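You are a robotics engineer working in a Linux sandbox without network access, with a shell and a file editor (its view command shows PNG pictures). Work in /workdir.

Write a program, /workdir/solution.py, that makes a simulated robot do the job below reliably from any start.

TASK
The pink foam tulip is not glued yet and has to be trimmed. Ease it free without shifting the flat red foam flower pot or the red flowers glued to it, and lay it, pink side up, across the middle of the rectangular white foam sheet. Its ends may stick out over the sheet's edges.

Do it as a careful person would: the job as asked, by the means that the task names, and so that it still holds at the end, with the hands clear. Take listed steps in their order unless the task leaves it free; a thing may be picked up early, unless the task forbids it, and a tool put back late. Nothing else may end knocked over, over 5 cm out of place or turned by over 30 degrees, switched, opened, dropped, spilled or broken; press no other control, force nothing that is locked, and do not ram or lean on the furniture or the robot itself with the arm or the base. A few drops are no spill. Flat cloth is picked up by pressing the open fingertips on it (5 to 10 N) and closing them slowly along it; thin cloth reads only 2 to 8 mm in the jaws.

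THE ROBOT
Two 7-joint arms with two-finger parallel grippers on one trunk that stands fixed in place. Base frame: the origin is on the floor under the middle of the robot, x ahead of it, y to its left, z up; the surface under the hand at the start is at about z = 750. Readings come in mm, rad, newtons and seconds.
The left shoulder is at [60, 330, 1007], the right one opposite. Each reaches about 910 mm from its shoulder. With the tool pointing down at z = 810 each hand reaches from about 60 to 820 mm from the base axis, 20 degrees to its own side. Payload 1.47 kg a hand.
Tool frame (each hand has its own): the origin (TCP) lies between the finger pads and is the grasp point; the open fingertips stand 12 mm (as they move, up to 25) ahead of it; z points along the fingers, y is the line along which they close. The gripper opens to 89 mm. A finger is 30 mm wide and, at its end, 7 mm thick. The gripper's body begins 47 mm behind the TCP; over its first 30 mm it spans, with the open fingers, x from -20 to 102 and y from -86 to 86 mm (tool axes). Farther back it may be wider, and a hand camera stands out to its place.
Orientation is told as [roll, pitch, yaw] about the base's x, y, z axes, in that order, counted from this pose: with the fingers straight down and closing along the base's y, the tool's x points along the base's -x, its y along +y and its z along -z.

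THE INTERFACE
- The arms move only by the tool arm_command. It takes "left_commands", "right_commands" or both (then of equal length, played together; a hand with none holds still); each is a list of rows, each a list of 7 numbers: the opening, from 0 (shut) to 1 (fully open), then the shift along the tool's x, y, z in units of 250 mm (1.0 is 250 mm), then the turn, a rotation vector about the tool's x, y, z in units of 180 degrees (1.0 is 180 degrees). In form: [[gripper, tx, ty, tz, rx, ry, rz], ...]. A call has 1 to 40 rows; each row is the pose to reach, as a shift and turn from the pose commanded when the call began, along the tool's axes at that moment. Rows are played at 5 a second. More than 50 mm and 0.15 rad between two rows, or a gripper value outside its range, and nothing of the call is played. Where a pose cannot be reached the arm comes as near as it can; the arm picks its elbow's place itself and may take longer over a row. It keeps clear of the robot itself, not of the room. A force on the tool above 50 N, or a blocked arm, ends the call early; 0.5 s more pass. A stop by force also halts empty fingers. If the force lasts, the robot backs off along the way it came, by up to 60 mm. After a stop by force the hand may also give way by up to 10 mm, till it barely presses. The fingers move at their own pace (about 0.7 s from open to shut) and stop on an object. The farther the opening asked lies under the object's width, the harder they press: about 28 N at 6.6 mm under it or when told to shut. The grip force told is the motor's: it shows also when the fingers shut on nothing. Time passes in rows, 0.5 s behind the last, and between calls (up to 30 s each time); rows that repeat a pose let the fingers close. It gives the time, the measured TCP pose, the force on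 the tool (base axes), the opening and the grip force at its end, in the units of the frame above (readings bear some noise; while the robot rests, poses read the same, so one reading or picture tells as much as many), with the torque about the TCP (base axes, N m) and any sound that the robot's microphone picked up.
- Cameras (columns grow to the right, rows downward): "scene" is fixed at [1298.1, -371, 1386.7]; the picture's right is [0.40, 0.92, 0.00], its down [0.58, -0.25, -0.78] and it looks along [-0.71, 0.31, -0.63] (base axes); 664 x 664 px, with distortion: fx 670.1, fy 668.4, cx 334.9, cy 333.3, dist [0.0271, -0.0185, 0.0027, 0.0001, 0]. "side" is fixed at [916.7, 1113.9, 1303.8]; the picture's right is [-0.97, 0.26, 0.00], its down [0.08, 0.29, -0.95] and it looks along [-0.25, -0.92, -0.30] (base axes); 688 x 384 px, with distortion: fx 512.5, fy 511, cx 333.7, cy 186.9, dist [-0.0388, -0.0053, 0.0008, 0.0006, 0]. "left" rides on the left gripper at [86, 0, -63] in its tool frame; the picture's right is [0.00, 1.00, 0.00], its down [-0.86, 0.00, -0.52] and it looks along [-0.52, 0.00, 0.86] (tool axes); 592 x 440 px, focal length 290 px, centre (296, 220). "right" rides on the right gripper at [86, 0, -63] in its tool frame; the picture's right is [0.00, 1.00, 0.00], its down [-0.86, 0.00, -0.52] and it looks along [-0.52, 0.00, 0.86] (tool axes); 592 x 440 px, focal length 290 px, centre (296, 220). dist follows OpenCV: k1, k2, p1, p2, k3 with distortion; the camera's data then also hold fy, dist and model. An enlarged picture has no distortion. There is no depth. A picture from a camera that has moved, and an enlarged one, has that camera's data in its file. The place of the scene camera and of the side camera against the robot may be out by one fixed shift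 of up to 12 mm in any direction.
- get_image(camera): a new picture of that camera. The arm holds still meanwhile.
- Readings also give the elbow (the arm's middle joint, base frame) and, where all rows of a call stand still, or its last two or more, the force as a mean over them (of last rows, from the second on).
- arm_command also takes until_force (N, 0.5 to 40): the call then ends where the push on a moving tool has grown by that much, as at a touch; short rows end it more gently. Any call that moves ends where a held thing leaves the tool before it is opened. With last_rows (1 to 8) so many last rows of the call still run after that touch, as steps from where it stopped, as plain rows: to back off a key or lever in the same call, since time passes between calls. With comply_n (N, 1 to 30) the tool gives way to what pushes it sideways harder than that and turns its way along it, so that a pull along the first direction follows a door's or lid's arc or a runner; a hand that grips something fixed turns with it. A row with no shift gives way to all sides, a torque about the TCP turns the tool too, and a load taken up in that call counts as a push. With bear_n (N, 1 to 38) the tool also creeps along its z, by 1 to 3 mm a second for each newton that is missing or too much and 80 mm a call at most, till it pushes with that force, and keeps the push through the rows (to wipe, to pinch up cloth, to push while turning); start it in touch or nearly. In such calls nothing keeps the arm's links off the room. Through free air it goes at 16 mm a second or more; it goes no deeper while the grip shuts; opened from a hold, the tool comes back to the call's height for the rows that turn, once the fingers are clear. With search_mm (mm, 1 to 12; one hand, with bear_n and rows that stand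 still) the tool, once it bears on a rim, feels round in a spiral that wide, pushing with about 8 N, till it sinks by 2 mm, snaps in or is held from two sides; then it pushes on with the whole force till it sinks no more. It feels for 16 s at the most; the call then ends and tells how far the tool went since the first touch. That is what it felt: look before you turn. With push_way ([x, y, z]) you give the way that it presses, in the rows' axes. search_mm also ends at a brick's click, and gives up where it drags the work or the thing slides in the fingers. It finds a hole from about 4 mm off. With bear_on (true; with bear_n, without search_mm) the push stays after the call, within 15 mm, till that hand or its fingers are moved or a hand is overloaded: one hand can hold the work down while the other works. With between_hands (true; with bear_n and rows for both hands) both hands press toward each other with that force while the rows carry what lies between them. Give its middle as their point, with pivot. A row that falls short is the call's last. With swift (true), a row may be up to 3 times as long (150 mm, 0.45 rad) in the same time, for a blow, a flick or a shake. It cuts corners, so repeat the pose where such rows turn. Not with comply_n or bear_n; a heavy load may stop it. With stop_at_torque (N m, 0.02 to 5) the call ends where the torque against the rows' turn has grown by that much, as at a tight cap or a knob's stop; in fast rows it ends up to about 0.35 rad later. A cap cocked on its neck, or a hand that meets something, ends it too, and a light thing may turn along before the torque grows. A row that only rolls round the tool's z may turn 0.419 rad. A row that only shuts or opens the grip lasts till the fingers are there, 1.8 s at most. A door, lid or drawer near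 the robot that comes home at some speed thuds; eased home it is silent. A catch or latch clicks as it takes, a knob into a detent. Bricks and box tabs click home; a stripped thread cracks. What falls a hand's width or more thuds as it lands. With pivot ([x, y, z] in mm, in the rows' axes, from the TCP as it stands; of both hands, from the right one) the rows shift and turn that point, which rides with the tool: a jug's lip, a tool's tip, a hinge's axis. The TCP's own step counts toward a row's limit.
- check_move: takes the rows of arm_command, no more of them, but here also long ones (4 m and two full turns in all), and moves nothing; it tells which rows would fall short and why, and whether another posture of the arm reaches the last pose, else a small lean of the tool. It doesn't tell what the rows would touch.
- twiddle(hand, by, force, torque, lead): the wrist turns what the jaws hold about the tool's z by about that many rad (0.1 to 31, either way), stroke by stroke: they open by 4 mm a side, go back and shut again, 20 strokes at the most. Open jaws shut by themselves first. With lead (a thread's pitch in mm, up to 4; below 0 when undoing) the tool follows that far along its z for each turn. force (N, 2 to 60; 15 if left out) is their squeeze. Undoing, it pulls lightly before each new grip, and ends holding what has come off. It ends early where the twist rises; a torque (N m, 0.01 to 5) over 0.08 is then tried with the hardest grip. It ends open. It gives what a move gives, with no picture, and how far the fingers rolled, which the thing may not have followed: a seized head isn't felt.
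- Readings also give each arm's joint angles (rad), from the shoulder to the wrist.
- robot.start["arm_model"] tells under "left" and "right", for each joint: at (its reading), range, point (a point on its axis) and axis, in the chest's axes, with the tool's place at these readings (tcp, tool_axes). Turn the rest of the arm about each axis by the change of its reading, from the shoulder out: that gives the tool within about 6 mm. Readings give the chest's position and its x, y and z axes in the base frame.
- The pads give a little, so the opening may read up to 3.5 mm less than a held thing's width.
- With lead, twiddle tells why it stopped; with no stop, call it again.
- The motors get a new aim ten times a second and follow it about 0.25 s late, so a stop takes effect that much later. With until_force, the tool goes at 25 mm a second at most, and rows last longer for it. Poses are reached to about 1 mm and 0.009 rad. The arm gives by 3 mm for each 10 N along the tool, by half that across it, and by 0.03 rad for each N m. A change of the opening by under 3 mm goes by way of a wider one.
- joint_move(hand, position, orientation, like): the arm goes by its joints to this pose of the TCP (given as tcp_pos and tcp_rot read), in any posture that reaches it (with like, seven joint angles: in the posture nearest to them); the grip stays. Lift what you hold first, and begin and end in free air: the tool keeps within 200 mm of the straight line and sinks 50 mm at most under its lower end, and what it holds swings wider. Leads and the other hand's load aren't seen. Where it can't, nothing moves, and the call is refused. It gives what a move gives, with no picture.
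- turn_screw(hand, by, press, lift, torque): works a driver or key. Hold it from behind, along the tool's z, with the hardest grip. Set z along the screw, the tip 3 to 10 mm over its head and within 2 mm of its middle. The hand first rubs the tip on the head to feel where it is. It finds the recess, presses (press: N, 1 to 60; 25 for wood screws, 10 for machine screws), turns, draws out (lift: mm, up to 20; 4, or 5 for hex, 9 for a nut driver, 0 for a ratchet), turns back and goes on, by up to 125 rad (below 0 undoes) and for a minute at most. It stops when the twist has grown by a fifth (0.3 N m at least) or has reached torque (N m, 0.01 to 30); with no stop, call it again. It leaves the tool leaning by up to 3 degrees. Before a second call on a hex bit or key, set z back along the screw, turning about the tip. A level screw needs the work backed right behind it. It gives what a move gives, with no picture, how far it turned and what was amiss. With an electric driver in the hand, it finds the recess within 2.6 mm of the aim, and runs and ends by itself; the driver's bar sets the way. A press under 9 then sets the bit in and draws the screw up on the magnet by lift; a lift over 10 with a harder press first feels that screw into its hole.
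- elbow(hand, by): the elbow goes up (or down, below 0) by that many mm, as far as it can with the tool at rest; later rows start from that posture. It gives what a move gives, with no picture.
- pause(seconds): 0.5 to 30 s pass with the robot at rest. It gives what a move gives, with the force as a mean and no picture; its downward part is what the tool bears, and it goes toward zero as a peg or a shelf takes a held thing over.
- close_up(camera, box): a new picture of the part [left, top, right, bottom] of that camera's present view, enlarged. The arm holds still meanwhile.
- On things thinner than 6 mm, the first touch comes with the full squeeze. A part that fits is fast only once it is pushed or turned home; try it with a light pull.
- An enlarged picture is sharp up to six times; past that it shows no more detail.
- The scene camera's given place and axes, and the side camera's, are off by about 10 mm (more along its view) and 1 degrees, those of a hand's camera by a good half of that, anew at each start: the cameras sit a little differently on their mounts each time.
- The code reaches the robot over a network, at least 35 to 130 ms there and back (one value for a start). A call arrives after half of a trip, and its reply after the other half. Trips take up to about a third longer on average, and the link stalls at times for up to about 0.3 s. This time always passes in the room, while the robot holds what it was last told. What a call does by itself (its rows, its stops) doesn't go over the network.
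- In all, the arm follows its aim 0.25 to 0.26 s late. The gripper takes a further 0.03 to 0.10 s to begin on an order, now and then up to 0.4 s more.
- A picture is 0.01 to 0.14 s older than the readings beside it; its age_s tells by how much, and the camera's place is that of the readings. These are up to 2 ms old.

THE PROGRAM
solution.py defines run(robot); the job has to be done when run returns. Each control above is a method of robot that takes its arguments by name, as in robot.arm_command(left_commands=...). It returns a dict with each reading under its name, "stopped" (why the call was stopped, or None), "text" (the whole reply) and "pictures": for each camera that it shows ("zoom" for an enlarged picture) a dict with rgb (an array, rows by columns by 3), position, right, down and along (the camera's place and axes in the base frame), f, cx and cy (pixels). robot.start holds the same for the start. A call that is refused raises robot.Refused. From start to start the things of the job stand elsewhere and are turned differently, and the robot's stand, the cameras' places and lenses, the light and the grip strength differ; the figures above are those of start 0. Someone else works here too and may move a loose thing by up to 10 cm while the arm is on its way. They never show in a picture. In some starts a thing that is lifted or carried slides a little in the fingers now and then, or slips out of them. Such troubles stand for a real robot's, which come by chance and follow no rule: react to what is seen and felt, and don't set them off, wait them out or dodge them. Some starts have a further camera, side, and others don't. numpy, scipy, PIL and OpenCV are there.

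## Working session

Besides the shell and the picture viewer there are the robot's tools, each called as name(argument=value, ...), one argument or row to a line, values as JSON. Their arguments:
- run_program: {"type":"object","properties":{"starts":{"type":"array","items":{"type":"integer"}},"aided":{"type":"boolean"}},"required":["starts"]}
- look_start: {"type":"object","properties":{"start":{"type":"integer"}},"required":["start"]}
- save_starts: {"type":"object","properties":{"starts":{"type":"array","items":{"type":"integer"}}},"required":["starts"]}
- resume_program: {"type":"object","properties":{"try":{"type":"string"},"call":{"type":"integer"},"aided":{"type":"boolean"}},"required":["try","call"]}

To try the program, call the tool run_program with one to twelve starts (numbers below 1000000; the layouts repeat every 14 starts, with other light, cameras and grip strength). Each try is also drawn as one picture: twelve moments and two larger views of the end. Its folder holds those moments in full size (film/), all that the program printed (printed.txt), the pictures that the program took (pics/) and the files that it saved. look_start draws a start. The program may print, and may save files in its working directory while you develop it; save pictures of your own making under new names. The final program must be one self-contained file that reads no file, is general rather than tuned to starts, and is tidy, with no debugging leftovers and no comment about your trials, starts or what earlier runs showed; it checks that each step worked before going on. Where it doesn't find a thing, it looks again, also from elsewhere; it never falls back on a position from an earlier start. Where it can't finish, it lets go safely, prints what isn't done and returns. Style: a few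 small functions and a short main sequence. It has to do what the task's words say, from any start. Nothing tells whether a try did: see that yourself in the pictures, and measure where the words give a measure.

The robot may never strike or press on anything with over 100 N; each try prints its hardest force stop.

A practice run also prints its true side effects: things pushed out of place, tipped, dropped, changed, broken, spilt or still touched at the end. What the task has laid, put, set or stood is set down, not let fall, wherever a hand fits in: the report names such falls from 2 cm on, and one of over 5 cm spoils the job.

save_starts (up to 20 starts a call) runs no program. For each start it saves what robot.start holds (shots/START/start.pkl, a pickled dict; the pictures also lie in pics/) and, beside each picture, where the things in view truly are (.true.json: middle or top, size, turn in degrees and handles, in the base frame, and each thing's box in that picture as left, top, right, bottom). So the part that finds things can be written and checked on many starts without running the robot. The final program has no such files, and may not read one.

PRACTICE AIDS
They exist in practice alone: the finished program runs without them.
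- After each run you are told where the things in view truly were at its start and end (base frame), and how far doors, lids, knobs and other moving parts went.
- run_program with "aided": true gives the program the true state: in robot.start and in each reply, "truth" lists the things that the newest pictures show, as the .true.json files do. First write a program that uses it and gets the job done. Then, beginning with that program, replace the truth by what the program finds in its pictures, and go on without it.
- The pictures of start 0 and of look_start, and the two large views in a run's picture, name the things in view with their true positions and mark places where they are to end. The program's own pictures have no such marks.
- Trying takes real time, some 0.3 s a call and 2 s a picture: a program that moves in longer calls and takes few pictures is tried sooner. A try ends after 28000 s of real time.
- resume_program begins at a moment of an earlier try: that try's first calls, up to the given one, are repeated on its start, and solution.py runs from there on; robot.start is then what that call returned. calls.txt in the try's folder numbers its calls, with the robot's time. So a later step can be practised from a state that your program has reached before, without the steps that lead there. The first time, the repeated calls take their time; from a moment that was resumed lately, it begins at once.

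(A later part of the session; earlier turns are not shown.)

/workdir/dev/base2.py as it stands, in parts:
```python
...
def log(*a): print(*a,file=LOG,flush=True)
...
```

View /workdir/dev/m1.png

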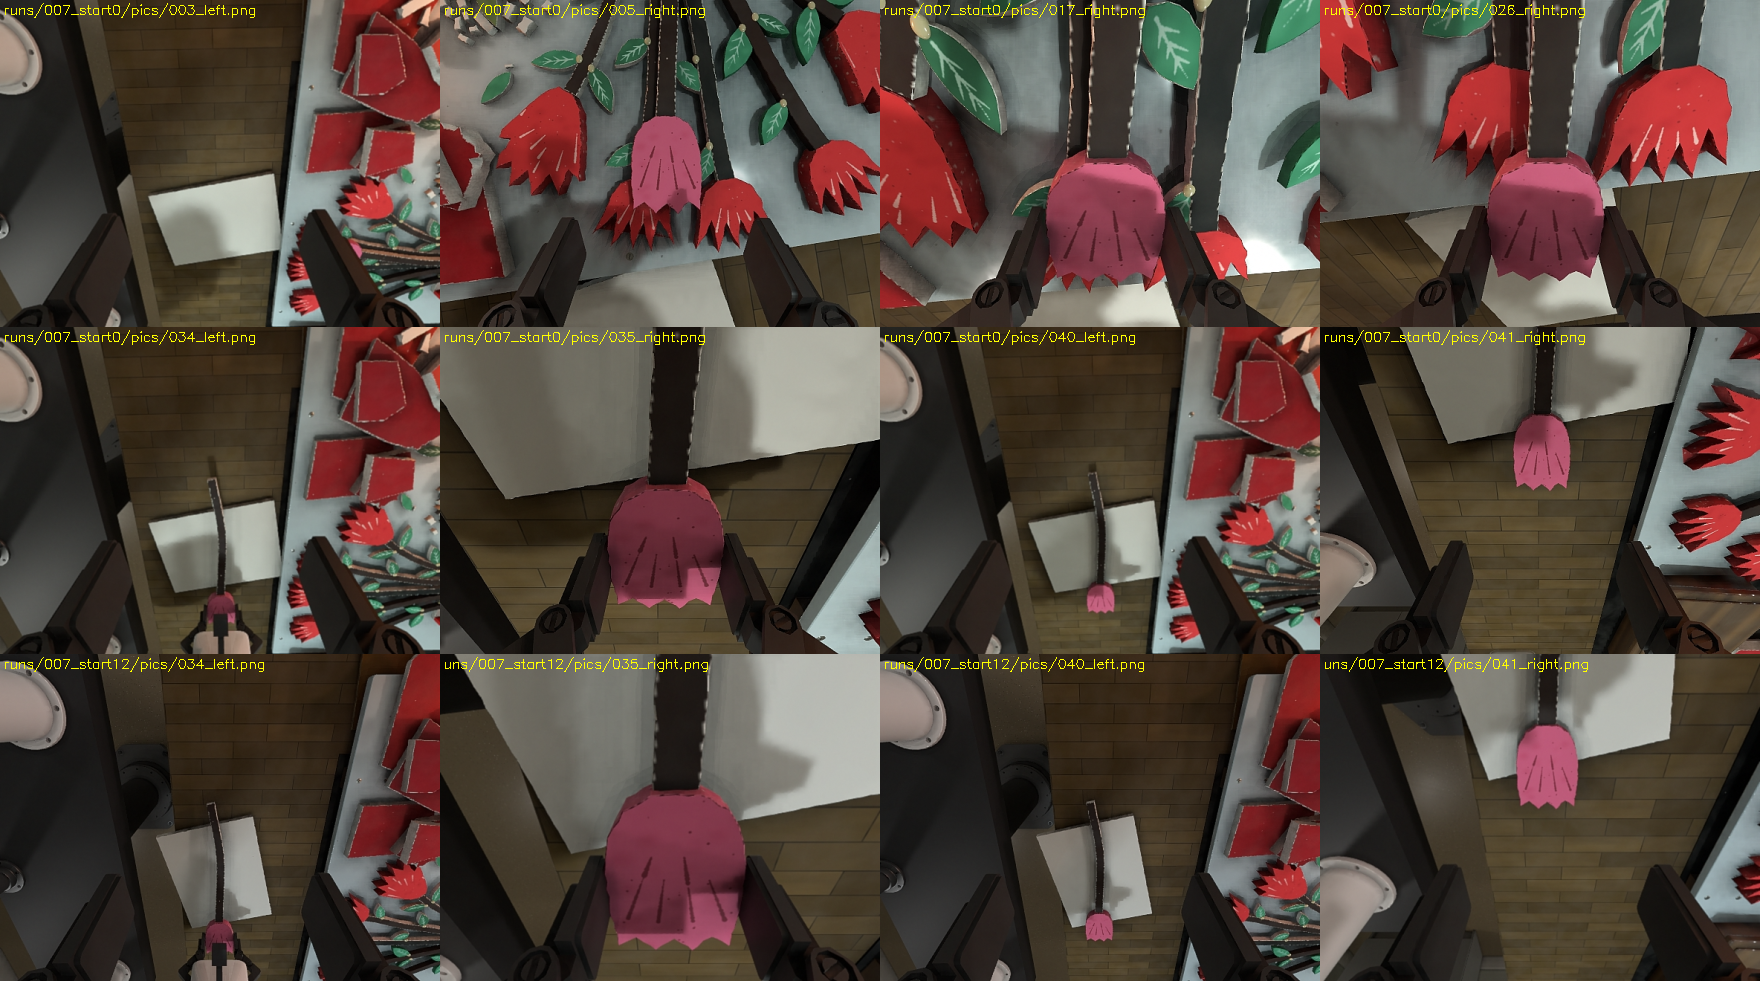

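```bash
cd /workdir; cat > dev/vis.py <<'E'
import cv2
import numpy as np

TABLE_Z = 750.0
SHEET = (252.0, 192.0, 12.0)
HEAD_AREA = 4400.0


def plan_view(pic, centre, half, res):
    """The picture redrawn on the level plane through centre; columns are x, rows y."""
    ticks = np.arange(-half, half + res / 2, res)
    rays = np.dstack([*np.meshgrid(ticks, ticks), np.zeros((len(ticks),) * 2)]) + centre - pic["position"]
    depth = np.maximum(rays @ pic["along"], 1.0)
    x, y = rays @ pic["right"] / depth, rays @ pic["down"] / depth
    k1, k2 = pic.get("dist", (0, 0))[:2]
    r2 = np.minimum(x * x + y * y, 1.0)
    bend = 1 + k1 * r2 + k2 * r2 * r2
    u, v = pic["cx"] + pic["f"] * x * bend, pic["cy"] + pic.get("fy", pic["f"]) * y * bend
    return cv2.remap(np.float32(pic["rgb"]), np.float32(u), np.float32(v), cv2.INTER_LINEAR, borderValue=(np.nan,) * 3)


def blobs(mask, res, least):
    """Solid patches of the mask, each as x + iy points in mm from the view's centre."""
    disc = cv2.getStructuringElement(cv2.MORPH_ELLIPSE, (int(5 / res) | 1,) * 2)
    mask = cv2.morphologyEx(np.uint8(mask), cv2.MORPH_OPEN, disc)
    for outline in cv2.findContours(mask, cv2.RETR_EXTERNAL, cv2.CHAIN_APPROX_SIMPLE)[0]:
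        if cv2.contourArea(outline) * res * res > least:
            rows, cols = np.nonzero(cv2.drawContours(np.zeros_like(mask), [outline], 0, 1, -1))
            yield (cols + 1j * rows - (len(mask) - 1) / 2 * (1 + 1j)) * res


def find_head(pic, near, half):
    res = half / 300
    r, g, b = cv2.split(cv2.blur(plan_view(pic, near, half, res), (3, 3)))
    pink = (r > 45) & (g < 0.64 * r) & (b > 0.44 * r) & (b < 0.9 * r) & (b - g > 0.07 * (r - g))
    out=[]
    for points in blobs(pink,res,0.2*HEAD_AREA):
        area=len(points)*res*res
        mid=points.mean(); d=points-mid
        ax=np.exp(0.5j*np.angle((d*d).mean()))
        l=d/ax
        sk=(l.real*l.imag**2).mean()/(l.real.std()*l.imag.var())
        if sk>0: ax=-ax
        out.append((round(area),np.round(np.array([mid.real,mid.imag])+near[:2],1),round(np.degrees(np.angle(ax)),1),round(l.real.std()/l.imag.std(),2),round(abs(sk),2)))
    return out


def find_sheet(pic, near, half):
    """Score, centre and direction of the long side of the best bright rectangle of the sheet's size."""
    res = half / 150
    light = np.log(plan_view(pic, near, half, res).min(axis=2) + 15)
    gy, gx = np.nan_to_num(np.gradient(cv2.GaussianBlur(light, (0, 0), 4 / res), res))
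    norm = np.hypot(np.hypot(gx, gy), 0.03)
    inflow = -np.gradient(gx / norm, axis=1) - np.gradient(gy / norm, axis=0)
    ticks = np.arange(-int(170 / res), int(170 / res) + 1) * res
    best = (0,)
    for angle in np.radians(np.arange(0, 180, 2)):
        local = (ticks + 1j * ticks[:, None]) * np.exp(-1j * angle)
        inside = np.minimum(SHEET[0] / 2 - abs(local.real), SHEET[1] / 2 - abs(local.imag))
        _, score, _, at = cv2.minMaxLoc(cv2.filter2D(inflow, -1, np.clip(inside / res + 0.5, 0, 1), borderType=cv2.BORDER_CONSTANT))
        if score > best[0]:
            best = score, near + [at[0] * res - half, at[1] * res - half, 0], angle
    return (best[0]*res/2/(SHEET[0]+SHEET[1]),)+best[1:]
E
cat > dev/ev.py <<'E'
import sys,pickle,json,time,glob; sys.path.insert(0,'dev')
from vis import *
def load(f):
    c=json.load(open(f[:-4]+'.json')); c={k:(np.array(v) if isinstance(v,list) else v) for k,v in c.items()}; c['rgb']=cv2.imread(f)[...,::-1]; return c
def truth(s): 
    T={}
    for c in ('scene','left','right'): T.update({t['name']:t for t in json.load(open(f'shots/{s%14}/pics/000_{c}.true.json'))['things']})
    return T
def sh(pic,near,half,T):
    r=find_sheet(pic,np.array(near,float),half); t=T['small foam sheet']
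    if len(r)==1: return 'none'
    return f"{r[0]:.2f} {np.round(r[1][:2]-t['centre'][:2]).astype(int)} {(np.degrees(r[2])-t['yaw'])%180-90:.0f}"
def hd(pic,near,half,T):
    return ' '.join(f"({a} {np.round(p-T['foam tulip']['centre'][:2])} {ang} {e} {sk})" for a,p,ang,e,sk in find_head(pic,np.array(near,float),half))
if __name__=='__main__':
  for s in range(20):
    d=pickle.load(open(f'shots/{s}/start.pkl','rb')); T=truth(s); t0=time.time()
    print(s,' | '.join(sh(d['pictures'][c],[500,0,762],600,T) for c in ('scene','left','right','side')),' HEAD',hd(d['pictures']['scene'],[600,0,800],600,T),f'{time.time()-t0:.1f}')
  for s in (0,5,7,12,13,2):
    T=truth(s); S=T['small foam sheet']['centre']; C=T['foam tulip']['centre']
    print(s,' | '.join(sh(load(f),[S[0]+20,S[1]-20,762],300,T) for f in sorted(glob.glob(f'runs/007_start{s}/pics/*left.png'))[1:]),hd(load(sorted(glob.glob(f'runs/007_start{s}/pics/*right.png'))[1]),[C[0]-120,C[1],814],150,T))
E
python3 dev/ev.py
```

```text
0 0.69 [33 -2] 1 | 0.55 [ 1 -6] -1 | 0.63 [ 9 -2] -1 | 0.78 [-15   2] -1  HEAD  1.2
1 0.89 [-36 -28] 0 | 0.53 [612 220] 48 | 0.80 [ 8 -4] 0 | 0.92 [ 0 -8] 0  HEAD (5720 [-162.  -13.] -8.4 1.39 0.15) 1.2
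2 0.90 [-5  9] -1 | 0.57 [615 -31] 9 | 0.48 [ 319 -379] 11 | 0.81 [11  5] -1  HEAD (5144 [-140.  -15.] -9.9 1.32 0.09) 1.2
3 0.92 [-1 10] 0 | 0.68 [-5  6] 0 | 0.84 [11  6] 0 | 0.84 [-21   2] -2  HEAD (5024 [-137.   16.] -7.5 1.39 0.12) 1.2
4 0.87 [34 -4] 0 | 0.59 [2 4] 0 | 0.72 [ 2 -4] -2 | 0.75 [-14 -28] 0  HEAD (4896 [-117.    5.] -8.7 1.35 0.12) 1.2
5 0.90 [-12  -5] -1 | 0.63 [0 3] -1 | 0.33 [ 388 -429] -53 | 0.63 [-20  55] 1  HEAD (5664 [-149.    4.] -16.3 1.37 0.11) 1.2
6 0.87 [-19   7] -1 | 0.81 [-3 -5] -1 | 0.62 [ 1 -1] -1 | 0.48 [ 285 -325] 57  HEAD  1.2
7 0.84 [14 -7] 0 | 0.54 [558 233] 44 | 0.75 [ 6 -3] 0 | 0.78 [ 2 -3] 0  HEAD (5216 [-120.  -13.] -5.9 1.38 0.11) 1.3
8 0.80 [-17 -34] 1 | 0.45 [279 -58] 1 | 0.82 [11 -6] -1 | 0.67 [-53   6] -3  HEAD (5744 [-147.  -44.] -5.8 1.31 0.11) 1.2
9 0.94 [-10 -12] 0 | 0.59 [46  4] 0 | 0.56 [ 590 -392] 0 | 0.86 [-6 -8] 0  HEAD (5760 [-145.  -10.] -6.7 1.45 0.11) 1.2
10 0.82 [-30 -30] 1 | 0.56 [578 130] -85 | 0.60 [-2 -2] 1 | 0.68 [-38  30] 1  HEAD (5736 [-159.  -51.] -6.0 1.33 0.12) 1.2
11 0.90 [0 8] -1 | 0.56 [616  84] 15 | 0.46 [ 300 -412] 15 | 0.81 [-16 -20] -1  HEAD  1.2
12 0.80 [ 8 -8] 1 | 0.55 [324  80] -15 | 0.48 [ 312 -220] -11 | 0.87 [-16 -12] 1  HEAD (5548 [-126.   -3.] -8.2 1.38 0.17) 1.2
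13 0.89 [13  2] 0 | 0.59 [-15  -2] 0 | 0.34 [ 365 -786] -88 | 0.89 [17 14] 0  HEAD (3492 [-137.   21.] 84.6 1.64 0.1) 1.2
14 0.71 [  5 -18] -1 | 0.90 [ 9 -2] -1 | 0.65 [-3 -6] -1 | 0.72 [ 1 -6] 1  HEAD (1376 [-166.  -10.] 86.7 2.39 0.16) 1.2
15 0.94 [ 12 -20] 0 | 0.48 [ 4 -4] 0 | 0.55 [ 592 -316] -46 | 0.93 [ 8 -4] 0  HEAD (5360 [-128.   -6.] -9.0 1.37 0.13) 1.2
16 0.91 [11 -3] 1 | 0.58 [623 -23] 9 | 0.46 [ 587 -555] -83 | 0.53 [303 353] 53  HEAD (5176 [-125.   10.] -9.2 1.39 0.13) 1.2
17 0.92 [-17  26] -2 | 0.56 [615 274] 22 | 0.52 [ 619 -262] -70 | 0.90 [-9  6] 0  HEAD (5036 [-155.   17.] -7.6 1.38 0.13) 1.2
18 0.93 [6 0] 0 | 0.55 [-6  4] -2 | 0.50 [ 546 -468] -84 | 0.82 [-14 -12] 0  HEAD (5136 [-124.  -11.] -8.5 1.43 0.1) 1.2
19 0.91 [16  3] -1 | 0.93 [-4 -5] -1 | 0.53 [ 576 -481] 89 | 0.78 [-8 35] 1  HEAD (4748 [-132.   -4.] -11.3 1.37 0.11) 1.2
0 0.89 [-4  4] 1 | 0.86 [-4  4] 1 | 0.79 [-4  6] -1 (4190 [-132.    3.] -6.4 1.33 0.13)
5 0.92 [ 4 -4] 1 | 0.86 [ 4 -4] -1 | 0.84 [ 4 -4] -1 (4640 [-124.    3.] -6.3 1.33 0.13)
7 0.91 [ 4 10] 0 | 0.81 [4 8] 0 | 0.82 [ 4 10] 0 (4261 [-131.    2.] -6.7 1.32 0.14)
12 0.95 [-4 -2] 1 | 0.85 [-4 -2] 1 | 0.87 [-4  0] 1 (5254 [-127.   -4.] -6.6 1.32 0.13)
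13 0.95 [-4 16] 0 | 0.91 [-4 16] 0 | 0.86 [-4 18] 0 (4375 [-132.    2.] -6.6 1.32 0.13)
2 0.92 [ 0 10] -1 | 0.83 [ 0 12] -1 | 0.84 [ 0 10] -1 (5048 [-130.    3.] -6.7 1.33 0.12)
```

```bash
cd /workdir; cat > dev/main.py <<'E'
"""Draw the pink foam tulip out of its flat pot and lay it across the middle of the white sheet.

The stem's end lies in the pot as in a pocket, and the pot slides at the least drag. So one hand holds the
head very lightly, raises it just off the red flowers and draws the stem out lengthwise before it lifts.
The other hand lends its camera for laying it down. Units: mm, rad and N in the base frame.
"""
import cv2
import numpy as np
from scipy.spatial.transform import Rotation

TABLE_Z = 750.0
SHEET_LENGTH, SHEET_WIDTH, SHEET_Z = 252.0, 192.0, TABLE_Z + 12.0
HEAD_AREA, HEAD_WIDTH, HEAD_THICKNESS = 4500.0, 63.0, 14.0
TO_BALANCE, TO_MIDDLE, TO_END = 80.0, 130.0, 305.0  # along the tulip, from the centre of its head
DRAW = 90.0  # frees the stem from the pot with room to spare
BITE = 11.0  # how far the fingertips reach down the sides of the head
CARRY_TILT = 0.1  # holds the stem's end up, clear of what lies under it
FULL_OPENING, CLEAR_OPENING = 89.0, 82.0
CAMERA_PLACE, CAMERA_TILT = np.array([86.0, 0.0, -63.0]), 0.544
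UP = np.array([0.0, 0.0, 1.0])


class Setback(Exception):
    """A step did not work."""


def require(condition, trouble):
    if not condition:
        raise Setback(trouble)


def toward(angle):
    return np.array([np.cos(angle), np.sin(angle), 0.0])


def gap(a, b):
    return np.linalg.norm((a - b)[:2])


def tool_angles(heading, pitch):
    """Roll, pitch and yaw with the camera's side of the hand toward heading and raised by pitch."""
    return [0.0, float(pitch), float(heading % (2 * np.pi) - np.pi)]


def tool_axes(angles):
    return Rotation.from_euler("xyz", angles).as_matrix() @ np.diag([-1.0, 1.0, -1.0])


def tip_length(opening):
    """How far the fingertips stand ahead of the TCP: their links swing forward as they close."""
    return np.sqrt(55.0 ** 2 - (opening / 2 - 9.0) ** 2) - 30.0


class Hand:
    def __init__(self, robot, side):
        self.robot, self.side = robot, side
        self.outward = np.pi / 2 if side == "left" else -np.pi / 2
        self.shoulder = np.array(robot.start["arm_model"][side]["point"][0])
        self.opening = FULL_OPENING
        self.read(robot.start)

    def read(self, reply):
        self.pos = np.array(reply[f"{self.side}_tcp_pos"], float)
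        self.axes = tool_axes(reply[f"{self.side}_tcp_rot"])
        self.width, self.squeeze = reply[f"{self.side}_grip_width"], reply[f"{self.side}_grasp_force"]
        self.joints = list(reply[f"{self.side}_joint angles"])
        return reply["stopped"]

    def rows(self, pos, angles, step):
        shift = self.axes.T @ (pos - self.pos)
        turn = Rotation.from_matrix(self.axes.T @ tool_axes(angles)).as_rotvec() if angles else np.zeros(3)
        count = int(np.clip(np.ceil(max(np.linalg.norm(shift) / step, np.linalg.norm(turn) / 0.12)), 1, 40))
        whole = np.r_[shift / 250, turn / np.pi]
        rows = [[float(self.opening / FULL_OPENING), *(whole * (k + 1) / count).tolist()] for k in range(count)]
        return {f"{self.side}_commands": rows}

    def move(self, pos, angles=None, step=20.0, **guard):
        """Goes straight, step mm a row. Returns why it was stopped, or None."""
        return self.read(self.robot.arm_command(**self.rows(pos, angles, step), **guard))

    def jaws(self, opening):
        self.opening = opening
        self.move(self.pos)

    def holds(self):
        return self.squeeze > 1.0 and abs(self.width - HEAD_WIDTH) < 8

    def travel(self, pos, angles):
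        """Goes through free air: straight if the arm can, else by its joints."""
        if "fall short" in self.robot.check_move(**self.rows(pos, angles, 35))["text"]:
            self.read(self.robot.joint_move(hand=self.side, position=pos.tolist(), orientation=angles,
                                            like=self.joints[:6] + [0.0]))
        else:
            self.move(pos, angles, 35)
        require(np.linalg.norm(self.pos - pos) < 10, f"the {self.side} hand did not get where it was sent")

    def stand_aside(self):
        self.travel(np.array([340.0, 0.0, TABLE_Z + 330]) + 520 * toward(self.outward), tool_angles(-self.outward, 0.5))

    def look(self, point, heading, height, back=0.0):
        """A picture of point from height above it and back short of it along heading."""
        angles = tool_angles(heading, CAMERA_TILT + np.arctan2(back, height) / 2)
        self.travel(point + height * UP - back * toward(heading) - tool_axes(angles) @ CAMERA_PLACE, angles)
        return picture(self.robot, self.side)

    def bearing(self, point):
        return np.arctan2(point[1] - self.shoulder[1], point[0] - self.shoulder[0])


# Seeing

def picture(robot, camera):
    return robot.get_image(camera=camera)["pictures"][camera]


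def plan_view(pic, centre, half, res):
    """The picture redrawn on the level plane through centre: columns x, rows y, NaN where it shows nothing."""
    ticks = np.arange(-half, half + res / 2, res)
    rays = np.dstack([*np.meshgrid(ticks, ticks), np.zeros((len(ticks),) * 2)]) + centre - pic["position"]
    depth = np.maximum(rays @ pic["along"], 1.0)
    x, y = rays @ pic["right"] / depth, rays @ pic["down"] / depth
    k1, k2 = pic.get("dist", (0, 0))[:2]
    r2 = np.minimum(x * x + y * y, 1.0)
    bend = 1 + k1 * r2 + k2 * r2 * r2
    u, v = pic["cx"] + pic["f"] * x * bend, pic["cy"] + pic.get("fy", pic["f"]) * y * bend
    return cv2.remap(np.float32(pic["rgb"]), np.float32(u), np.float32(v), cv2.INTER_LINEAR, borderValue=(np.nan,) * 3)


def is_pink(r, g, b):
    return (r > 45) & (g < 0.64 * r) & (b > 0.44 * r) & (b < 0.9 * r) & (b - g > 0.07 * (r - g))


def is_red(r, g, b):
    return (r > 45) & (g < 0.45 * r) & (b < 0.45 * r)


def patches(pic, centre, half, colour):
    """The solid patches of a colour within half of centre, each as points x + iy."""
    res = half / 300
    view = cv2.blur(np.nan_to_num(plan_view(pic, centre, half, res)), (3, 3))
    disc = cv2.getStructuringElement(cv2.MORPH_ELLIPSE, (int(5 / res) | 1,) * 2)
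    mask = cv2.morphologyEx(np.uint8(colour(*cv2.split(view))), cv2.MORPH_OPEN, disc)
    for outline in cv2.findContours(mask, cv2.RETR_EXTERNAL, cv2.CHAIN_APPROX_SIMPLE)[0]:
        rows, cols = np.nonzero(cv2.drawContours(np.zeros_like(mask), [outline], 0, 1, -1))
        yield len(rows) * res * res, centre[0] - half + cols * res + 1j * (centre[1] - half + rows * res)


def find_head(pic, near, half):
    """The pink head's centre on near's level, the heading of its stem and its area there; or None."""
    area, points = min(patches(pic, near, half, is_pink), key=lambda p: abs(np.log(p[0] / HEAD_AREA)), default=(0, 0))
    if not 0.45 < area / HEAD_AREA < 2.0:
        return None
    centre = points.mean()
    heading = np.angle(np.mean((points - centre) ** 2)) / 2
    local = (points - centre) * np.exp(-1j * heading)
    if np.mean(local.real * local.imag ** 2) > 0:  # the head narrows toward its stem
        heading -= np.copysign(np.pi, heading)
    return np.array([centre.real, centre.imag, near[2]]), heading, area


def find_pot(robot, near):
    """The centre of the largest red patch round near, as the fixed camera sees it."""
    area, points = max(patches(picture(robot, "scene"), near, 220, is_red), key=lambda p: p[0], default=(0, 0))
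    require(area > 2 * HEAD_AREA, "the pot is not in view")
    return np.array([points.real.mean(), points.imag.mean(), near[2]])


def find_sheet(pic, near, half):
    """The centre and the heading of a rectangle of the sheet's size that is whiter than all round it; or None."""
    res, near = half / 150, np.array([near[0], near[1], SHEET_Z])
    white = np.log(plan_view(pic, near, half, res).min(axis=2) + 15)
    gy, gx = np.nan_to_num(np.gradient(cv2.GaussianBlur(white, (0, 0), 4 / res), res))
    norm = np.hypot(np.hypot(gx, gy), 0.03)
    # Summed over a rectangle, this gives the length of its outline along which the inside is the whiter side.
    inflow = -(np.gradient(gx / norm, axis=1) + np.gradient(gy / norm, axis=0)) * res
    ticks = np.arange(-int(170 / res), int(170 / res) + 1) * res
    best, found = 0.63 * 2 * (SHEET_LENGTH + SHEET_WIDTH), None
    for heading in np.radians(np.arange(0, 180, 2)):
        local = (ticks + 1j * ticks[:, None]) * np.exp(-1j * heading)
        inside = np.minimum(SHEET_LENGTH / 2 - abs(local.real), SHEET_WIDTH / 2 - abs(local.imag))
        outline = cv2.filter2D(inflow, -1, np.clip(inside / res + 0.5, 0, 1), borderType=cv2.BORDER_CONSTANT)
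        _, length, _, (col, row) = cv2.minMaxLoc(outline)
        if length > best:
            best, found = length, (near + [col * res - half, row * res - half, 0], heading)
    return found


def overviews(robot, hand):
    """Pictures of the table: by the fixed cameras, then from several places above it."""
    for camera in ("scene", "side"):
        if camera in robot.start["pictures"]:
            yield picture(robot, camera)
    for x, out in ((420, 100), (620, 100), (400, -120), (560, -80), (480, 330)):
        point = np.array([x, 0.0, TABLE_Z]) + out * toward(hand.outward)
        yield hand.look(point, hand.bearing(point), 420)


def search(robot, hand, finder, name):
    for pic in overviews(robot, hand):
        found = finder(pic, np.array([550.0, 0.0, TABLE_Z + 50]), 600)
        if found:
            return found
    raise Setback(f"the {name} was not found")


def measure_head(hand, rough):
    """The head's centre and heading from straight above. Two views a quarter turn apart cancel the camera's offset."""
    centre, bearing, seen = rough, hand.bearing(rough), []
    for turn, height in ((np.pi / 4, 280), (np.pi / 4, 200), (-np.pi / 4, 200)):
        pic = hand.look(centre, bearing + turn, height)
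        found = find_head(pic, centre, 0.8 * height)
        require(found, "the tulip is not where it was seen")
        flat, heading, area = found
        centre = pic["position"] + (flat - pic["position"]) * np.sqrt(HEAD_AREA / area)
        seen.append(centre)
    require(gap(seen[1], seen[2]) < 30, "the tulip moved while it was measured")
    return (seen[1] + seen[2]) / 2 + np.cross(UP, seen[1] - seen[2]) / 2, heading


# Handling

def feel_top(hand, point, heading):
    """The height of the surface near point, by a light touch of the shut fingers."""
    hand.jaws(0.0)
    hand.travel(point + (tip_length(0) + 35) * UP, tool_angles(heading, 0))
    touched = any(hand.move(hand.pos - 22 * UP, step=0.8, until_force=2.5) for _ in range(3))
    top = hand.pos[2] - tip_length(0)
    hand.move(hand.pos + 20 * UP, step=4)
    require(touched, "the fingers did not meet the tulip")
    return top


def grip_head(hand, head, heading):
    """Takes the head by its sides, so lightly that the stem cannot press on anything."""
    top = feel_top(hand, head, heading)
    hand.jaws(CLEAR_OPENING)
    beside = np.array([head[0], head[1], top - BITE + tip_length(CLEAR_OPENING)])
    blocked = hand.move(beside, tool_angles(heading, 0), step=2, until_force=3)
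    require(hand.pos[2] - beside[2] < BITE / 2, "the fingers found no room beside the head")
    hand.move(hand.pos + (tip_length(HEAD_WIDTH) - tip_length(CLEAR_OPENING) + 1.5 * bool(blocked)) * UP, step=3)
    hand.jaws(HEAD_WIDTH + 3)
    hand.jaws(HEAD_WIDTH - 3)
    require(hand.holds(), "the fingers closed on nothing")
    hand.jaws(hand.width - 1.0)


def carry(hand, pos, angles=None, step=15.0):
    stopped = hand.move(pos, angles, step)
    require(hand.holds(), "the tulip slipped out of the fingers")
    require(not stopped and np.linalg.norm(hand.pos - pos) < 10, f"the hand was held up: {stopped}")


def draw_out(robot, hand, heading, distance):
    """Raises the head about the stem's end, which only just leaves its bed, and draws while the pot stays still."""
    near = hand.pos + (TO_END + DRAW - distance) * toward(heading)
    pot = find_pot(robot, near)
    carry(hand, hand.pos + 5 * UP, tool_angles(heading, -4 / TO_END), step=1)
    for share in (0.1, 0.2, 0.3, 0.4):
        carry(hand, hand.pos - share * distance * toward(heading), step=4)
        require(gap(find_pot(robot, near), pot) < 3, "the pot began to follow the tulip")


def bring_over(hand, heading, sheet, lay):
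    """Lifts the tulip, backs it off the flowers till it is abreast of the sheet, and turns it there to lay."""
    hand.jaws(HEAD_WIDTH - 12)
    carry(hand, np.array([*hand.pos[:2], max(hand.pos[2] + 12, TABLE_Z + 90)]), tool_angles(heading, CARRY_TILT), 5)
    pivot = hand.pos + TO_BALANCE * toward(heading)
    pivot[0] = sheet[0]
    turn = (lay - heading + np.pi) % (2 * np.pi) - np.pi
    for angle in heading + np.linspace(0, turn, 2 + int(abs(turn) / 0.7)):
        carry(hand, pivot - TO_BALANCE * toward(angle), tool_angles(angle, CARRY_TILT))


def lay_heading(hand, sheet_heading):
    """Along the table with the stem away from the hand's side, and as square to the sheet as that allows."""
    return -hand.outward + np.clip((sheet_heading + np.pi / 4) % (np.pi / 2) - np.pi / 4, -0.45, 0.45)


def view_sheet(watcher, sheet):
    """The sheet's present centre and heading by the free hand's camera, and the picture."""
    for height, back in ((360, 130), (460, 200)):
        pic = watcher.look(sheet, -watcher.outward, height, back)
        found = find_sheet(pic, sheet, 330)
        if found:
            return (*found, pic)
    raise Setback("the sheet is not where it was seen")


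def lay_down(hand, watcher, sheet, sheet_heading):
    """Centres the tulip over the sheet, following the sheet if that is moved, and lowers it onto it."""
    lying = (HEAD_THICKNESS - BITE + tip_length(HEAD_WIDTH)) * UP
    for _ in range(5):
        lay, aimed_at = lay_heading(hand, sheet_heading), sheet
        goal = sheet - TO_MIDDLE * toward(lay) + lying
        carry(hand, goal + 40 * UP, tool_angles(lay, CARRY_TILT))
        sheet, sheet_heading, _ = view_sheet(watcher, sheet)
        if gap(sheet, aimed_at) < 5:
            carry(hand, goal + 12 * UP, tool_angles(lay, 0), step=6)
            hand.move(goal, step=1.5, until_force=3)
            return sheet
    raise Setback("the sheet does not stay in one place")


def let_go(hand):
    """Opens gently, after lowering what is still held till it rests, and rises clear."""
    if hand.holds():
        hand.jaws(hand.width + 4)
    hand.jaws(CLEAR_OPENING)
    hand.move(np.array([*hand.pos[:2], max(hand.pos[2], TABLE_Z + 190)]))
    hand.jaws(FULL_OPENING)


def check_laid(watcher, sheet):
    sheet, _, pic = view_sheet(watcher, sheet)
    found = find_head(pic, sheet + HEAD_THICKNESS * UP, 300)
    require(found, "the tulip's pink side does not show on the sheet")
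    off = gap(found[0] + TO_MIDDLE * toward(found[1]), sheet)
    require(off < 20, f"the tulip lies {off:.0f} mm off the sheet's middle")
    return off


def run(robot):
    left, right = Hand(robot, "left"), Hand(robot, "right")
    hand, watcher, potted_at = right, left, None
    for _ in range(6):
        try:
            watcher.stand_aside()
            head = search(robot, hand, find_head, "pink tulip")[0]
            if potted_at is None and gap(head, watcher.shoulder) + 60 < gap(head, hand.shoulder):
                hand, watcher = watcher, hand
                watcher.stand_aside()
            sheet, sheet_heading = search(robot, hand, find_sheet, "white sheet")
            head, heading = measure_head(hand, head)
            grip_head(hand, head, heading)
            potted_at = head if potted_at is None else potted_at
            if gap(head, potted_at) < DRAW:
                draw_out(robot, hand, heading, DRAW - gap(head, potted_at))
            bring_over(hand, heading, sheet, lay_heading(hand, sheet_heading))
            sheet = lay_down(hand, watcher, sheet, sheet_heading)
            let_go(hand)
            hand.move(hand.pos + 120 * toward(hand.outward) + 40 * UP)
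            print(f"Done: the tulip lies pink side up, {check_laid(watcher, sheet):.0f} mm from the sheet's middle.")
            return
        except (Setback, robot.Refused) as trouble:
            print(f"Setback: {trouble}.")
            let_go(hand)
    print("Not done: the tulip does not lie across the middle of the sheet.")
E
cat > dev/wrap.py <<'E'


# ---- practice-only logging ----
_run = run
def run(robot):
    import sys, builtins
    LOG = open('log.txt', 'w')
    def log(*a): print(*a, file=LOG, flush=True)
    def tr(r):
        o = ''
        for n in ('foam tulip', 'foam flower pot', 'small foam sheet'):
            t = next((t for t in r.get('truth') or [] if t['name'] == n), None)
            if t: o += f" |{n[-3:]} {' '.join(str(int(v)) for v in t['centre'])} y{t['yaw']:.0f} t{t['tilt']}"
        return o
    class W:
        start = robot.start; Refused = robot.Refused; n = 0
        def __getattr__(s, name):
            def call(**kw):
                f = sys._getframe(1); st = []
                while f and f.f_code.co_name != 'run': st.append(f.f_code.co_name); f = f.f_back
                W.n += 1
                r = getattr(robot, name)(**kw)
                if name in ('arm_command', 'joint_move'):
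                    h = kw.get('hand') or ('left' if 'left_commands' in kw else 'right')
                    log(W.n, f"{r['time_s']:.0f}s", '>'.join(st[::-1][:2]), 'JM' if name == 'joint_move' else '', h[0].upper(), *r[h+'_tcp_pos'], '/', *r[h+'_tcp_rot'], 'w', r[h+'_grip_width'], r[h+'_grasp_force'], 'Fz', r[h+'_wrist_force'][2], tr(r), ('STOP ' + r['stopped'][:90]) if r['stopped'] else '')
                elif name == 'check_move' and 'short' in r['text']: log(W.n, 'check', r['text'][:200])
                return r
            return call
    def logged(name):
        f = globals()[name]
        def g(*a, **k):
            r = f(*a, **k)
            def fmt(v):
                if isinstance(v, (tuple, list)): return ' '.join(fmt(x) for x in v)
                if isinstance(v, dict): return ''
                return str(np.round(v, 2)) if v is not None else 'None'
            log('   =', name, fmt(r)); return r
        globals()[name] = g
    for n in ('find_head', 'find_sheet', 'find_pot', 'measure_head', 'feel_top', 'check_laid', 'feel_slope', 'held_offset'):
        if n in globals(): logged(n)
    globals()['print'] = lambda *a, **k: (builtins.print(*a, **k), None if k else builtins.print('PRINT', *a, file=LOG, flush=True))
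    _run(W())
E
cat dev/main.py dev/wrap.py > solution.py
cat > dev/ev2.py <<'E'
import sys,pickle,json,glob,os; sys.path.insert(0,'dev')
from main import *
from ev import load,truth
for s in sorted(map(int,os.listdir('shots'))):
    d=pickle.load(open(f'shots/{s}/start.pkl','rb')); T=truth(s); o=str(s)
    for c in ('scene','side'):
        if c not in d['pictures']: continue
        r=find_head(d['pictures'][c],np.array([550.,0,800]),600)
        o+=' | '+(f"{np.round(r[0][:2]-T['foam tulip']['centre'][:2]+[130,-5]).astype(int)} {r[2]:.0f}" if r else 'None')
    a=max(p[0] for p in patches(d['pictures']['scene'],np.array(T['foam tulip']['centre'])+[173,-25,17],220,is_red))
    print(o,'pot',int(a),end=' ;; ')
E
python3 dev/ev2.py
```

```text
0 | [9 6] 5400 | [-17 -25] 4976 pot 19135 ;; 1 | [-32 -18] 5720 | [-15 -35] 5636 pot 20913 ;; 2 | [-10 -20] 5144 | [-4 15] 6132 pot 20862 ;; 3 | [-7 11] 5024 | [-27   6] 7104 pot 20132 ;; 4 | [13  0] 4896 | [ -8 -72] 6188 pot 20492 ;; 5 | [-19  -1] 5664 | [-16  52] 8424 pot 20785 ;; 6 | [-18  11] 6052 | [  44 -114] 5808 pot 20493 ;; 7 | [ 10 -18] 5216 | [-4 12] 7432 pot 19593 ;; 8 | [-17 -49] 5744 | [-74   6] 6936 pot 21029 ;; 9 | [-15 -15] 5760 | [-13 -68] 6628 pot 20446 ;; 10 | [-29 -56] 5736 | [-35  29] 6788 pot 21376 ;; 11 | [-15   4] 5228 | [-31 -50] 5804 pot 20208 ;; 12 | [ 3 -8] 5548 | [-32 -24] 5796 pot 20732 ;; 13 | [11 14] 6168 | [  3 -13] 5164 pot 21080 ;; 14 | [ -7 -17] 4836 | [-10   8] 6096 pot 19676 ;; 15 | [  2 -11] 5360 | [  8 -31] 5212 pot 20896 ;; 16 | [5 5] 5176 | [-96  19] 8476 pot 20311 ;; 17 | [-25  12] 5036 | [ 17 -37] 5052 pot 20490 ;; 18 | [  6 -16] 5136 | [-14 -62] 5672 pot 20483 ;; 19 | [ -2 -10] 4748 | [-7 38] 8004 pot 18793 ;; 
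```

run_program(
  starts=[12,8,13],
  aided=true,
)

```text
start 12: the program ran to its end; ended at 88 s after 60 calls; force stops 0; side effects: none; picture: runs/008_start12/film.png
truly, at the start (base frame, mm): foam tulip middle [821.0, -95.0, 807.0], turned 90.0 degrees; small foam sheet middle [372.0, 4.0, 756.0], turned -167.0 degrees; foam flower pot middle [1011.0, -133.0, 801.0], turned 90.0 degrees; foam flower middle [811.0, -223.0, 791.0], turned 90.0 degrees; foam flower middle [809.0, -145.0, 791.0], turned 90.0 degrees; foam flower middle [855.0, -263.0, 791.0], turned 90.0 degrees; foam offcut middle [679.0, 251.0, 819.0], turned 96.0 degrees; foam flower middle [806.0, -67.0, 791.0], turned 90.0 degrees; foam offcut middle [678.0, 133.0, 789.0], turned 3.0 degrees; wooden box lid middle [700.0, -526.0, 819.0], turned to -0.0 degrees (shut 0.0, open 100.0); foam offcut middle [722.0, 129.0, 823.0], turned 94.0 degrees; foam offcut middle [704.0, 229.0, 810.0], turned 144.0 degrees; foam offcut middle [731.0, 122.0, 806.0], turned 67.0 degrees; wooden box middle [700.0, -526.0, 781.0], turned 85.0 degrees; foam offcut middle [692.0, 317.0, 786.0], turned 65.0 degrees; foam flower middle [835.0, -16.0, 791.0], turned 90.0 degrees
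truly, at the end (base frame, mm): foam tulip middle [366.0, 2.0, 769.0], turned -159.0 degrees; small foam sheet middle [373.0, 4.0, 756.0], turned -167.0 degrees; foam flower pot middle [1010.0, -133.0, 801.0], turned 90.0 degrees; foam offcut middle [679.0, 251.0, 819.0], turned 96.0 degrees; foam offcut middle [678.0, 133.0, 789.0], turned 3.0 degrees; foam flower middle [810.0, -223.0, 791.0], turned 90.0 degrees; foam flower middle [808.0, -145.0, 791.0], turned 90.0 degrees; foam offcut middle [722.0, 129.0, 823.0], turned 94.0 degrees; foam offcut middle [704.0, 229.0, 810.0], turned 144.0 degrees; foam offcut middle [731.0, 122.0, 806.0], turned 67.0 degrees; foam flower middle [805.0, -67.0, 791.0], turned 90.0 degrees; foam offcut middle [692.0, 317.0, 786.0], turned 65.0 degrees; wooden box lid middle [700.0, -526.0, 819.0], turned to -0.0 degrees (shut 0.0, open 100.0); foam flower middle [853.0, -263.0, 791.0], turned 90.0 degrees
truly, parts that move: wooden box lid turns from 0 (shut) to 100 (open) degrees: -0 at the start, -0 to -0 on the way, -0 at the end
Done: the tulip lies pink side up, 10 mm from the sheet's middle.

start 8: the program ran to its end; ended at 83 s after 59 calls; force stops 0; side effects: none; picture: runs/008_start8/film.png
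truly, at the start (base frame, mm): foam tulip middle [771.0, -95.0, 807.0], turned 90.0 degrees; small foam sheet middle [361.0, -66.0, 756.0], turned -5.0 degrees; foam flower pot middle [961.0, -133.0, 801.0], turned 90.0 degrees; foam offcut middle [628.0, 133.0, 789.0], turned 3.0 degrees; foam offcut middle [672.0, 129.0, 823.0], turned 94.0 degrees; foam offcut middle [629.0, 251.0, 819.0], turned 96.0 degrees; foam offcut middle [681.0, 122.0, 806.0], turned 67.0 degrees; foam offcut middle [654.0, 229.0, 810.0], turned 144.0 degrees; foam offcut middle [728.0, 257.0, 828.0], turned 121.0 degrees; foam offcut middle [642.0, 317.0, 786.0], turned 65.0 degrees; foam flower middle [785.0, -16.0, 791.0], turned 90.0 degrees; foam offcut middle [730.0, 238.0, 806.0], turned 101.0 degrees; foam leaf middle [747.0, 67.0, 785.0], turned 126.0 degrees; foam flower middle [756.0, -67.0, 791.0], turned 90.0 degrees; foam scrap middle [689.0, 307.0, 793.0], turned 102.0 degrees; foam leaf middle [756.0, 160.0, 786.0], turned 177.0 degrees
truly, at the end (base frame, mm): foam tulip middle [352.0, -68.0, 769.0], turned -179.0 degrees; small foam sheet middle [362.0, -66.0, 756.0], turned -5.0 degrees; foam flower pot middle [961.0, -133.0, 801.0], turned 90.0 degrees; foam offcut middle [628.0, 133.0, 789.0], turned 3.0 degrees; foam offcut middle [672.0, 129.0, 823.0], turned 94.0 degrees; foam offcut middle [629.0, 251.0, 819.0], turned 96.0 degrees; foam offcut middle [681.0, 122.0, 806.0], turned 67.0 degrees; foam offcut middle [654.0, 229.0, 810.0], turned 144.0 degrees; wooden box lid middle [650.0, -526.0, 819.0], turned to -0.0 degrees (shut 0.0, open 100.0); foam flower middle [761.0, -223.0, 791.0], turned 90.0 degrees; wooden box middle [650.0, -526.0, 781.0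], turned 85.0 degrees; foam flower middle [759.0, -145.0, 791.0], turned 90.0 degrees; foam flower middle [757.0, -67.0, 791.0], turned 90.0 degrees; foam offcut middle [642.0, 317.0, 786.0], turned 65.0 degrees; foam flower middle [785.0, -16.0, 791.0], turned 90.0 degrees; foam offcut middle [728.0, 257.0, 828.0], turned 121.0 degrees
truly, parts that move: wooden box lid turns from 0 (shut) to 100 (open) degrees: -0 at the start, -0 to -0 on the way, -0 at the end
Done: the tulip lies pink side up, 2 mm from the sheet's middle.

start 13: the program ran to its end; ended at 82 s after 59 calls; force stops 0; side effects: none; picture: runs/008_start13/film.png
truly, at the start (base frame, mm): foam tulip middle [771.0, -95.0, 807.0], turned 90.0 degrees; small foam sheet middle [347.0, 242.0, 756.0], turned 84.0 degrees; foam flower pot middle [961.0, -133.0, 801.0], turned 90.0 degrees; wooden box lid middle [650.0, -526.0, 819.0], turned to -0.0 degrees (shut 0.0, open 100.0); scrap tub middle [340.0, -760.0, 785.0], turned 90.0 degrees; wooden box middle [650.0, -526.0, 781.0], turned 85.0 degrees; foam offcut middle [629.0, 251.0, 819.0], turned 96.0 degrees; pencil middle [450.0, -840.0, 754.0], turned 96.0 degrees; foam offcut middle [654.0, 229.0, 810.0], turned 144.0 degrees; foam offcut middle [642.0, 317.0, 786.0], turned 65.0 degrees; foam offcut middle [628.0, 133.0, 789.0], turned 3.0 degrees; foam offcut middle [672.0, 129.0, 823.0], turned 94.0 degrees; foam bar middle [681.0, 328.0, 795.0], turned 29.0 degrees; foam scrap middle [689.0, 307.0, 793.0], turned 102.0 degrees; foam offcut middle [681.0, 122.0, 806.0], turned 67.0 degrees; foam offcut middle [728.0, 257.0, 828.0], turned 121.0 degrees
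truly, at the end (base frame, mm): foam tulip middle [337.0, 229.0, 769.0], turned -180.0 degrees; small foam sheet middle [347.0, 242.0, 756.0], turned 84.0 degrees; foam flower pot middle [961.0, -133.0, 801.0], turned 90.0 degrees; foam offcut middle [629.0, 251.0, 819.0], turned 96.0 degrees; foam offcut middle [642.0, 317.0, 786.0], turned 65.0 degrees; foam offcut middle [628.0, 133.0, 789.0], turned 3.0 degrees; foam sheet offcut middle [624.0, 482.0, 766.0], turned 102.0 degrees; foam offcut middle [672.0, 129.0, 823.0], turned 94.0 degrees; foam offcut middle [654.0, 229.0, 810.0], turned 144.0 degrees; foam bar middle [681.0, 328.0, 795.0], turned 29.0 degrees; foam flower middle [756.0, -67.0, 791.0], turned 90.0 degrees; foam offcut middle [681.0, 122.0, 806.0], turned 67.0 degrees; pot of red poster paint middle [300.0, 710.0, 771.0], turned 90.0 degrees; foam scrap middle [689.0, 307.0, 793.0], turned 102.0 degrees; foam flower middle [759.0, -145.0, 791.0], turned 90.0 degrees; foam flower middle [785.0, -16.0, 791.0], turned 90.0 degrees
truly, parts that move: wooden box lid turns from 0 (shut) to 100 (open) degrees: -0 at the start, -0 to -0 on the way, -0 at the end
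Done: the tulip lies pink side up, 15 mm from the sheet's middle.
```

```bash
cd /workdir; cat runs/008_start12/log.txt | sed 's/|pot 1011 -133 801 y90 t0//; s/|eet 372 4 756 y-167 t0//; s/|lip 821 -95 807 y90 t0//'
```

```text
2 4s stand_aside>travel  L 338.6 520.6 1079.5 / -0.004 0.499 1.567 w 88.5 0.0 Fz 0.0     
   = find_head [694.59 -98.22 800.  ] -0.14 5540.0
   = find_sheet [378.  -4. 762.] 1.82
6 8s g>measure_head  R 676.9 -135.5 982.2 / -0.002 0.544 -2.012 w 89.0 0.0 Fz 0.4     
   = find_head [701.09 -91.47 800.  ] -0.11 5702.22
9 10s g>measure_head  R 684.3 -129.1 929.6 / 0.004 0.547 -1.998 w 89.0 0.0 Fz -1.1     
   = find_head [700.69 -92.4  831.27] -0.12 4401.21
12 14s g>measure_head  R 662.9 -75.1 934.3 / 0.004 0.545 2.709 w 89.0 0.0 Fz 0.0     
   = find_head [692.53 -98.52 829.08] -0.1 4472.89
   = measure_head [693.53 -91.38 828.77] -0.1
14 16s grip_head>g  R 663.0 -75.1 934.3 / 0.007 0.544 2.709 w 0.1 19.3 Fz -0.2     
16 18s grip_head>g  R 692.8 -91.2 886.5 / -0.007 0.002 3.037 w 0.1 19.5 Fz 0.5     
17 24s grip_head>g  R 693.1 -91.5 864.2 / -0.005 0.004 3.035 w 0.1 19.1 Fz -0.2     
18 30s grip_head>g  R 693.1 -91.9 843.8 / -0.005 0.004 3.037 w 0.1 19.9 Fz 0.0     
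19 33s grip_head>g  R 692.8 -92.4 838.2 / -0.005 0.004 3.037 w 0.1 21.6 Fz 0.6     STOP stopped in row 11 (right hand): the force on the tool changed by as much as was asked; the
20 34s grip_head>g  R 693.4 -91.5 857.6 / -0.005 0.002 3.037 w 0.1 19.7 Fz -0.3     
   = feel_top 813.94
21 36s grip_head>jaws  R 693.5 -91.8 858.2 / -0.005 0.004 3.035 w 81.6 0.1 Fz 0.0     
22 41s grip_head>move  R 692.1 -91.3 817.0 / 0.0 0.0 3.041 w 82.3 0.0 Fz 0.9     
23 42s grip_head>move  R 692.7 -91.3 822.8 / 0.0 0.0 3.041 w 82.3 0.1 Fz -0.1     
24 43s grip_head>jaws  R 692.7 -91.4 822.9 / 0.0 0.0 3.041 w 66.2 0.0 Fz 0.3     
25 44s grip_head>jaws  R 692.7 -91.4 823.1 / 0.0 0.0 3.041 w 62.9 10.2 Fz -0.3     
26 45s grip_head>jaws  R 692.7 -91.4 823.1 / 0.0 0.0 3.041 w 63.1 4.9 Fz -0.7     
   = find_pot [1022.45 -146.52  823.1 ]
28 47s draw_out>carry  R 692.5 -91.8 826.9 / 0.002 -0.021 3.041 w 63.1 4.5 Fz 0.0  |lip 821 -96 809 y90 t1   
29 48s draw_out>carry  R 684.2 -90.9 827.9 / 0.002 -0.019 3.041 w 63.1 4.6 Fz -0.1  |lip 813 -95 811 y90 t1   
   = find_pot [1022.42 -146.53  823.1 ]
31 50s draw_out>carry  R 666.4 -88.5 826.9 / 0.002 -0.019 3.042 w 63.1 4.5 Fz -0.7  |lip 795 -93 810 y90 t1   
   = find_pot [1022.41 -146.52  823.1 ]
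33 52s draw_out>carry  R 639.2 -85.5 826.8 / 0.002 -0.019 3.042 w 63.1 4.3 Fz 0.2  |lip 767 -89 807 y90 t0   
   = find_pot [1022.4  -146.53  823.1 ]
35 55s draw_out>carry  R 603.2 -82.5 827.4 / 0.002 -0.019 3.042 w 63.1 4.8 Fz -0.3  |lip 731 -86 807 y90 t0 |pot 1010 -133 801 y90 t0  
   = find_pot [1020.9  -146.21  823.1 ]
37 56s bring_over>jaws  R 603.2 -82.3 827.4 / 0.002 -0.019 3.04 w 62.1 26.2 Fz 0.6  |lip 731 -86 807 y90 t0 |pot 1010 -133 801 y90 t0  
38 57s bring_over>carry  R 604.1 -82.3 839.8 / 0.0 0.098 3.042 w 62.1 25.8 Fz 0.4  |lip 734 -86 835 y90 t7 |pot 1010 -133 801 y90 t0  
39 62s bring_over>carry  R 297.9 -82.8 839.3 / 0.0 0.098 3.044 w 62.1 25.4 Fz 0.8  |lip 428 -85 818 y91 t0 |pot 1010 -133 801 y90 t0  
40 64s bring_over>carry  R 308.4 -131.0 839.2 / 0.001 0.105 -2.609 w 62.1 25.4 Fz 0.3  |lip 415 -56 819 y127 t0 |pot 1010 -133 801 y90 t0  
41 66s bring_over>carry  R 347.5 -163.6 839.7 / 0.0 0.101 -1.969 w 62.1 26.1 Fz 0.0  |lip 388 -40 819 y164 t0 |pot 1010 -133 801 y90 t0  
42 68s bring_over>carry  R 398.1 -168.7 839.7 / 0.0 0.1 -1.323 w 62.1 25.3 Fz 0.0  |lip 356 -46 814 y-159 t2 |pot 1010 -133 801 y90 t0  
43 69s lay_down>carry  R 410.2 -129.9 825.2 / 0.0 0.099 -1.325 w 62.1 25.8 Fz -0.2  |lip 369 -7 800 y-159 t2 |pot 1010 -133 801 y90 t0  
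45 72s lay_down>view_sheet  L 376.5 148.9 1017.5 / -0.002 0.712 1.571 w 88.5 0.1 Fz 0.5  |lip 368 -7 800 y-159 t2 |pot 1010 -133 801 y90 t0  
   = find_sheet [375.8   7.  762. ] 1.82
47 73s lay_down>carry  R 406.5 -119.0 825.5 / 0.0 0.099 -1.325 w 62.1 25.1 Fz -0.5  |lip 365 4 800 y-159 t2 |pot 1010 -133 801 y90 t0  
49 74s lay_down>view_sheet  L 376.4 160.9 1017.2 / 0.004 0.721 1.574 w 88.5 0.1 Fz 0.4  |lip 365 4 800 y-159 t2 |pot 1010 -133 801 y90 t0  
   = find_sheet [375.8   7.  762. ] 1.82
51 77s lay_down>carry  R 408.1 -118.7 799.0 / 0.003 0.0 -1.326 w 62.1 25.2 Fz 0.0  |lip 367 2 774 y-159 t2 |pot 1010 -133 801 y90 t0 |eet 373 4 756 y-167 t0 
52 79s lay_down>move  R 406.8 -119.2 788.4 / 0.002 -0.004 -1.326 w 62.1 25.8 Fz 1.3  |lip 366 2 769 y-159 t0 |pot 1010 -133 801 y90 t0 |eet 373 4 756 y-167 t0 STOP stopped in row 9 (right hand): the force on the tool changed by as much as was asked; the 
53 80s let_go>jaws  R 406.7 -119.2 788.4 / 0.002 -0.004 -1.326 w 66.1 0.0 Fz 0.6  |lip 366 2 769 y-159 t0 |pot 1010 -133 801 y90 t0 |eet 373 4 756 y-167 t0 
54 81s let_go>jaws  R 406.8 -119.2 788.4 / 0.002 -0.004 -1.326 w 82.1 0.0 Fz 0.8  |lip 366 2 769 y-159 t0 |pot 1010 -133 801 y90 t0 |eet 373 4 756 y-167 t0 
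55 83s let_go>move  R 407.4 -120.3 940.6 / 0.004 -0.002 -1.326 w 82.1 0.0 Fz -0.8  |lip 366 2 769 y-159 t0 |pot 1010 -133 801 y90 t0 |eet 373 4 756 y-167 t0 
56 84s let_go>jaws  R 407.6 -120.2 940.6 / 0.004 -0.004 -1.326 w 89.0 0.0 Fz 0.3  |lip 366 2 769 y-159 t0 |pot 1010 -133 801 y90 t0 |eet 373 4 756 y-167 t0 
57 86s move  R 405.5 -240.8 979.7 / 0.003 0.0 -1.327 w 89.0 0.1 Fz -0.6  |lip 366 2 769 y-159 t0 |pot 1010 -133 801 y90 t0 |eet 373 4 756 y-167 t0 
59 88s g>check_laid  L 375.6 159.8 1017.4 / 0.003 0.721 1.574 w 88.5 0.1 Fz -0.2  |lip 366 2 769 y-159 t0 |pot 1010 -133 801 y90 t0 |eet 373 4 756 y-167 t0 
   = find_sheet [378.   7. 762.] 1.82
   = find_head [ 411.16 -114.3   776.  ] 1.77 4832.0
   = check_laid 9.75
PRINT Done: the tulip lies pink side up, 10 mm from the sheet's middle.
```

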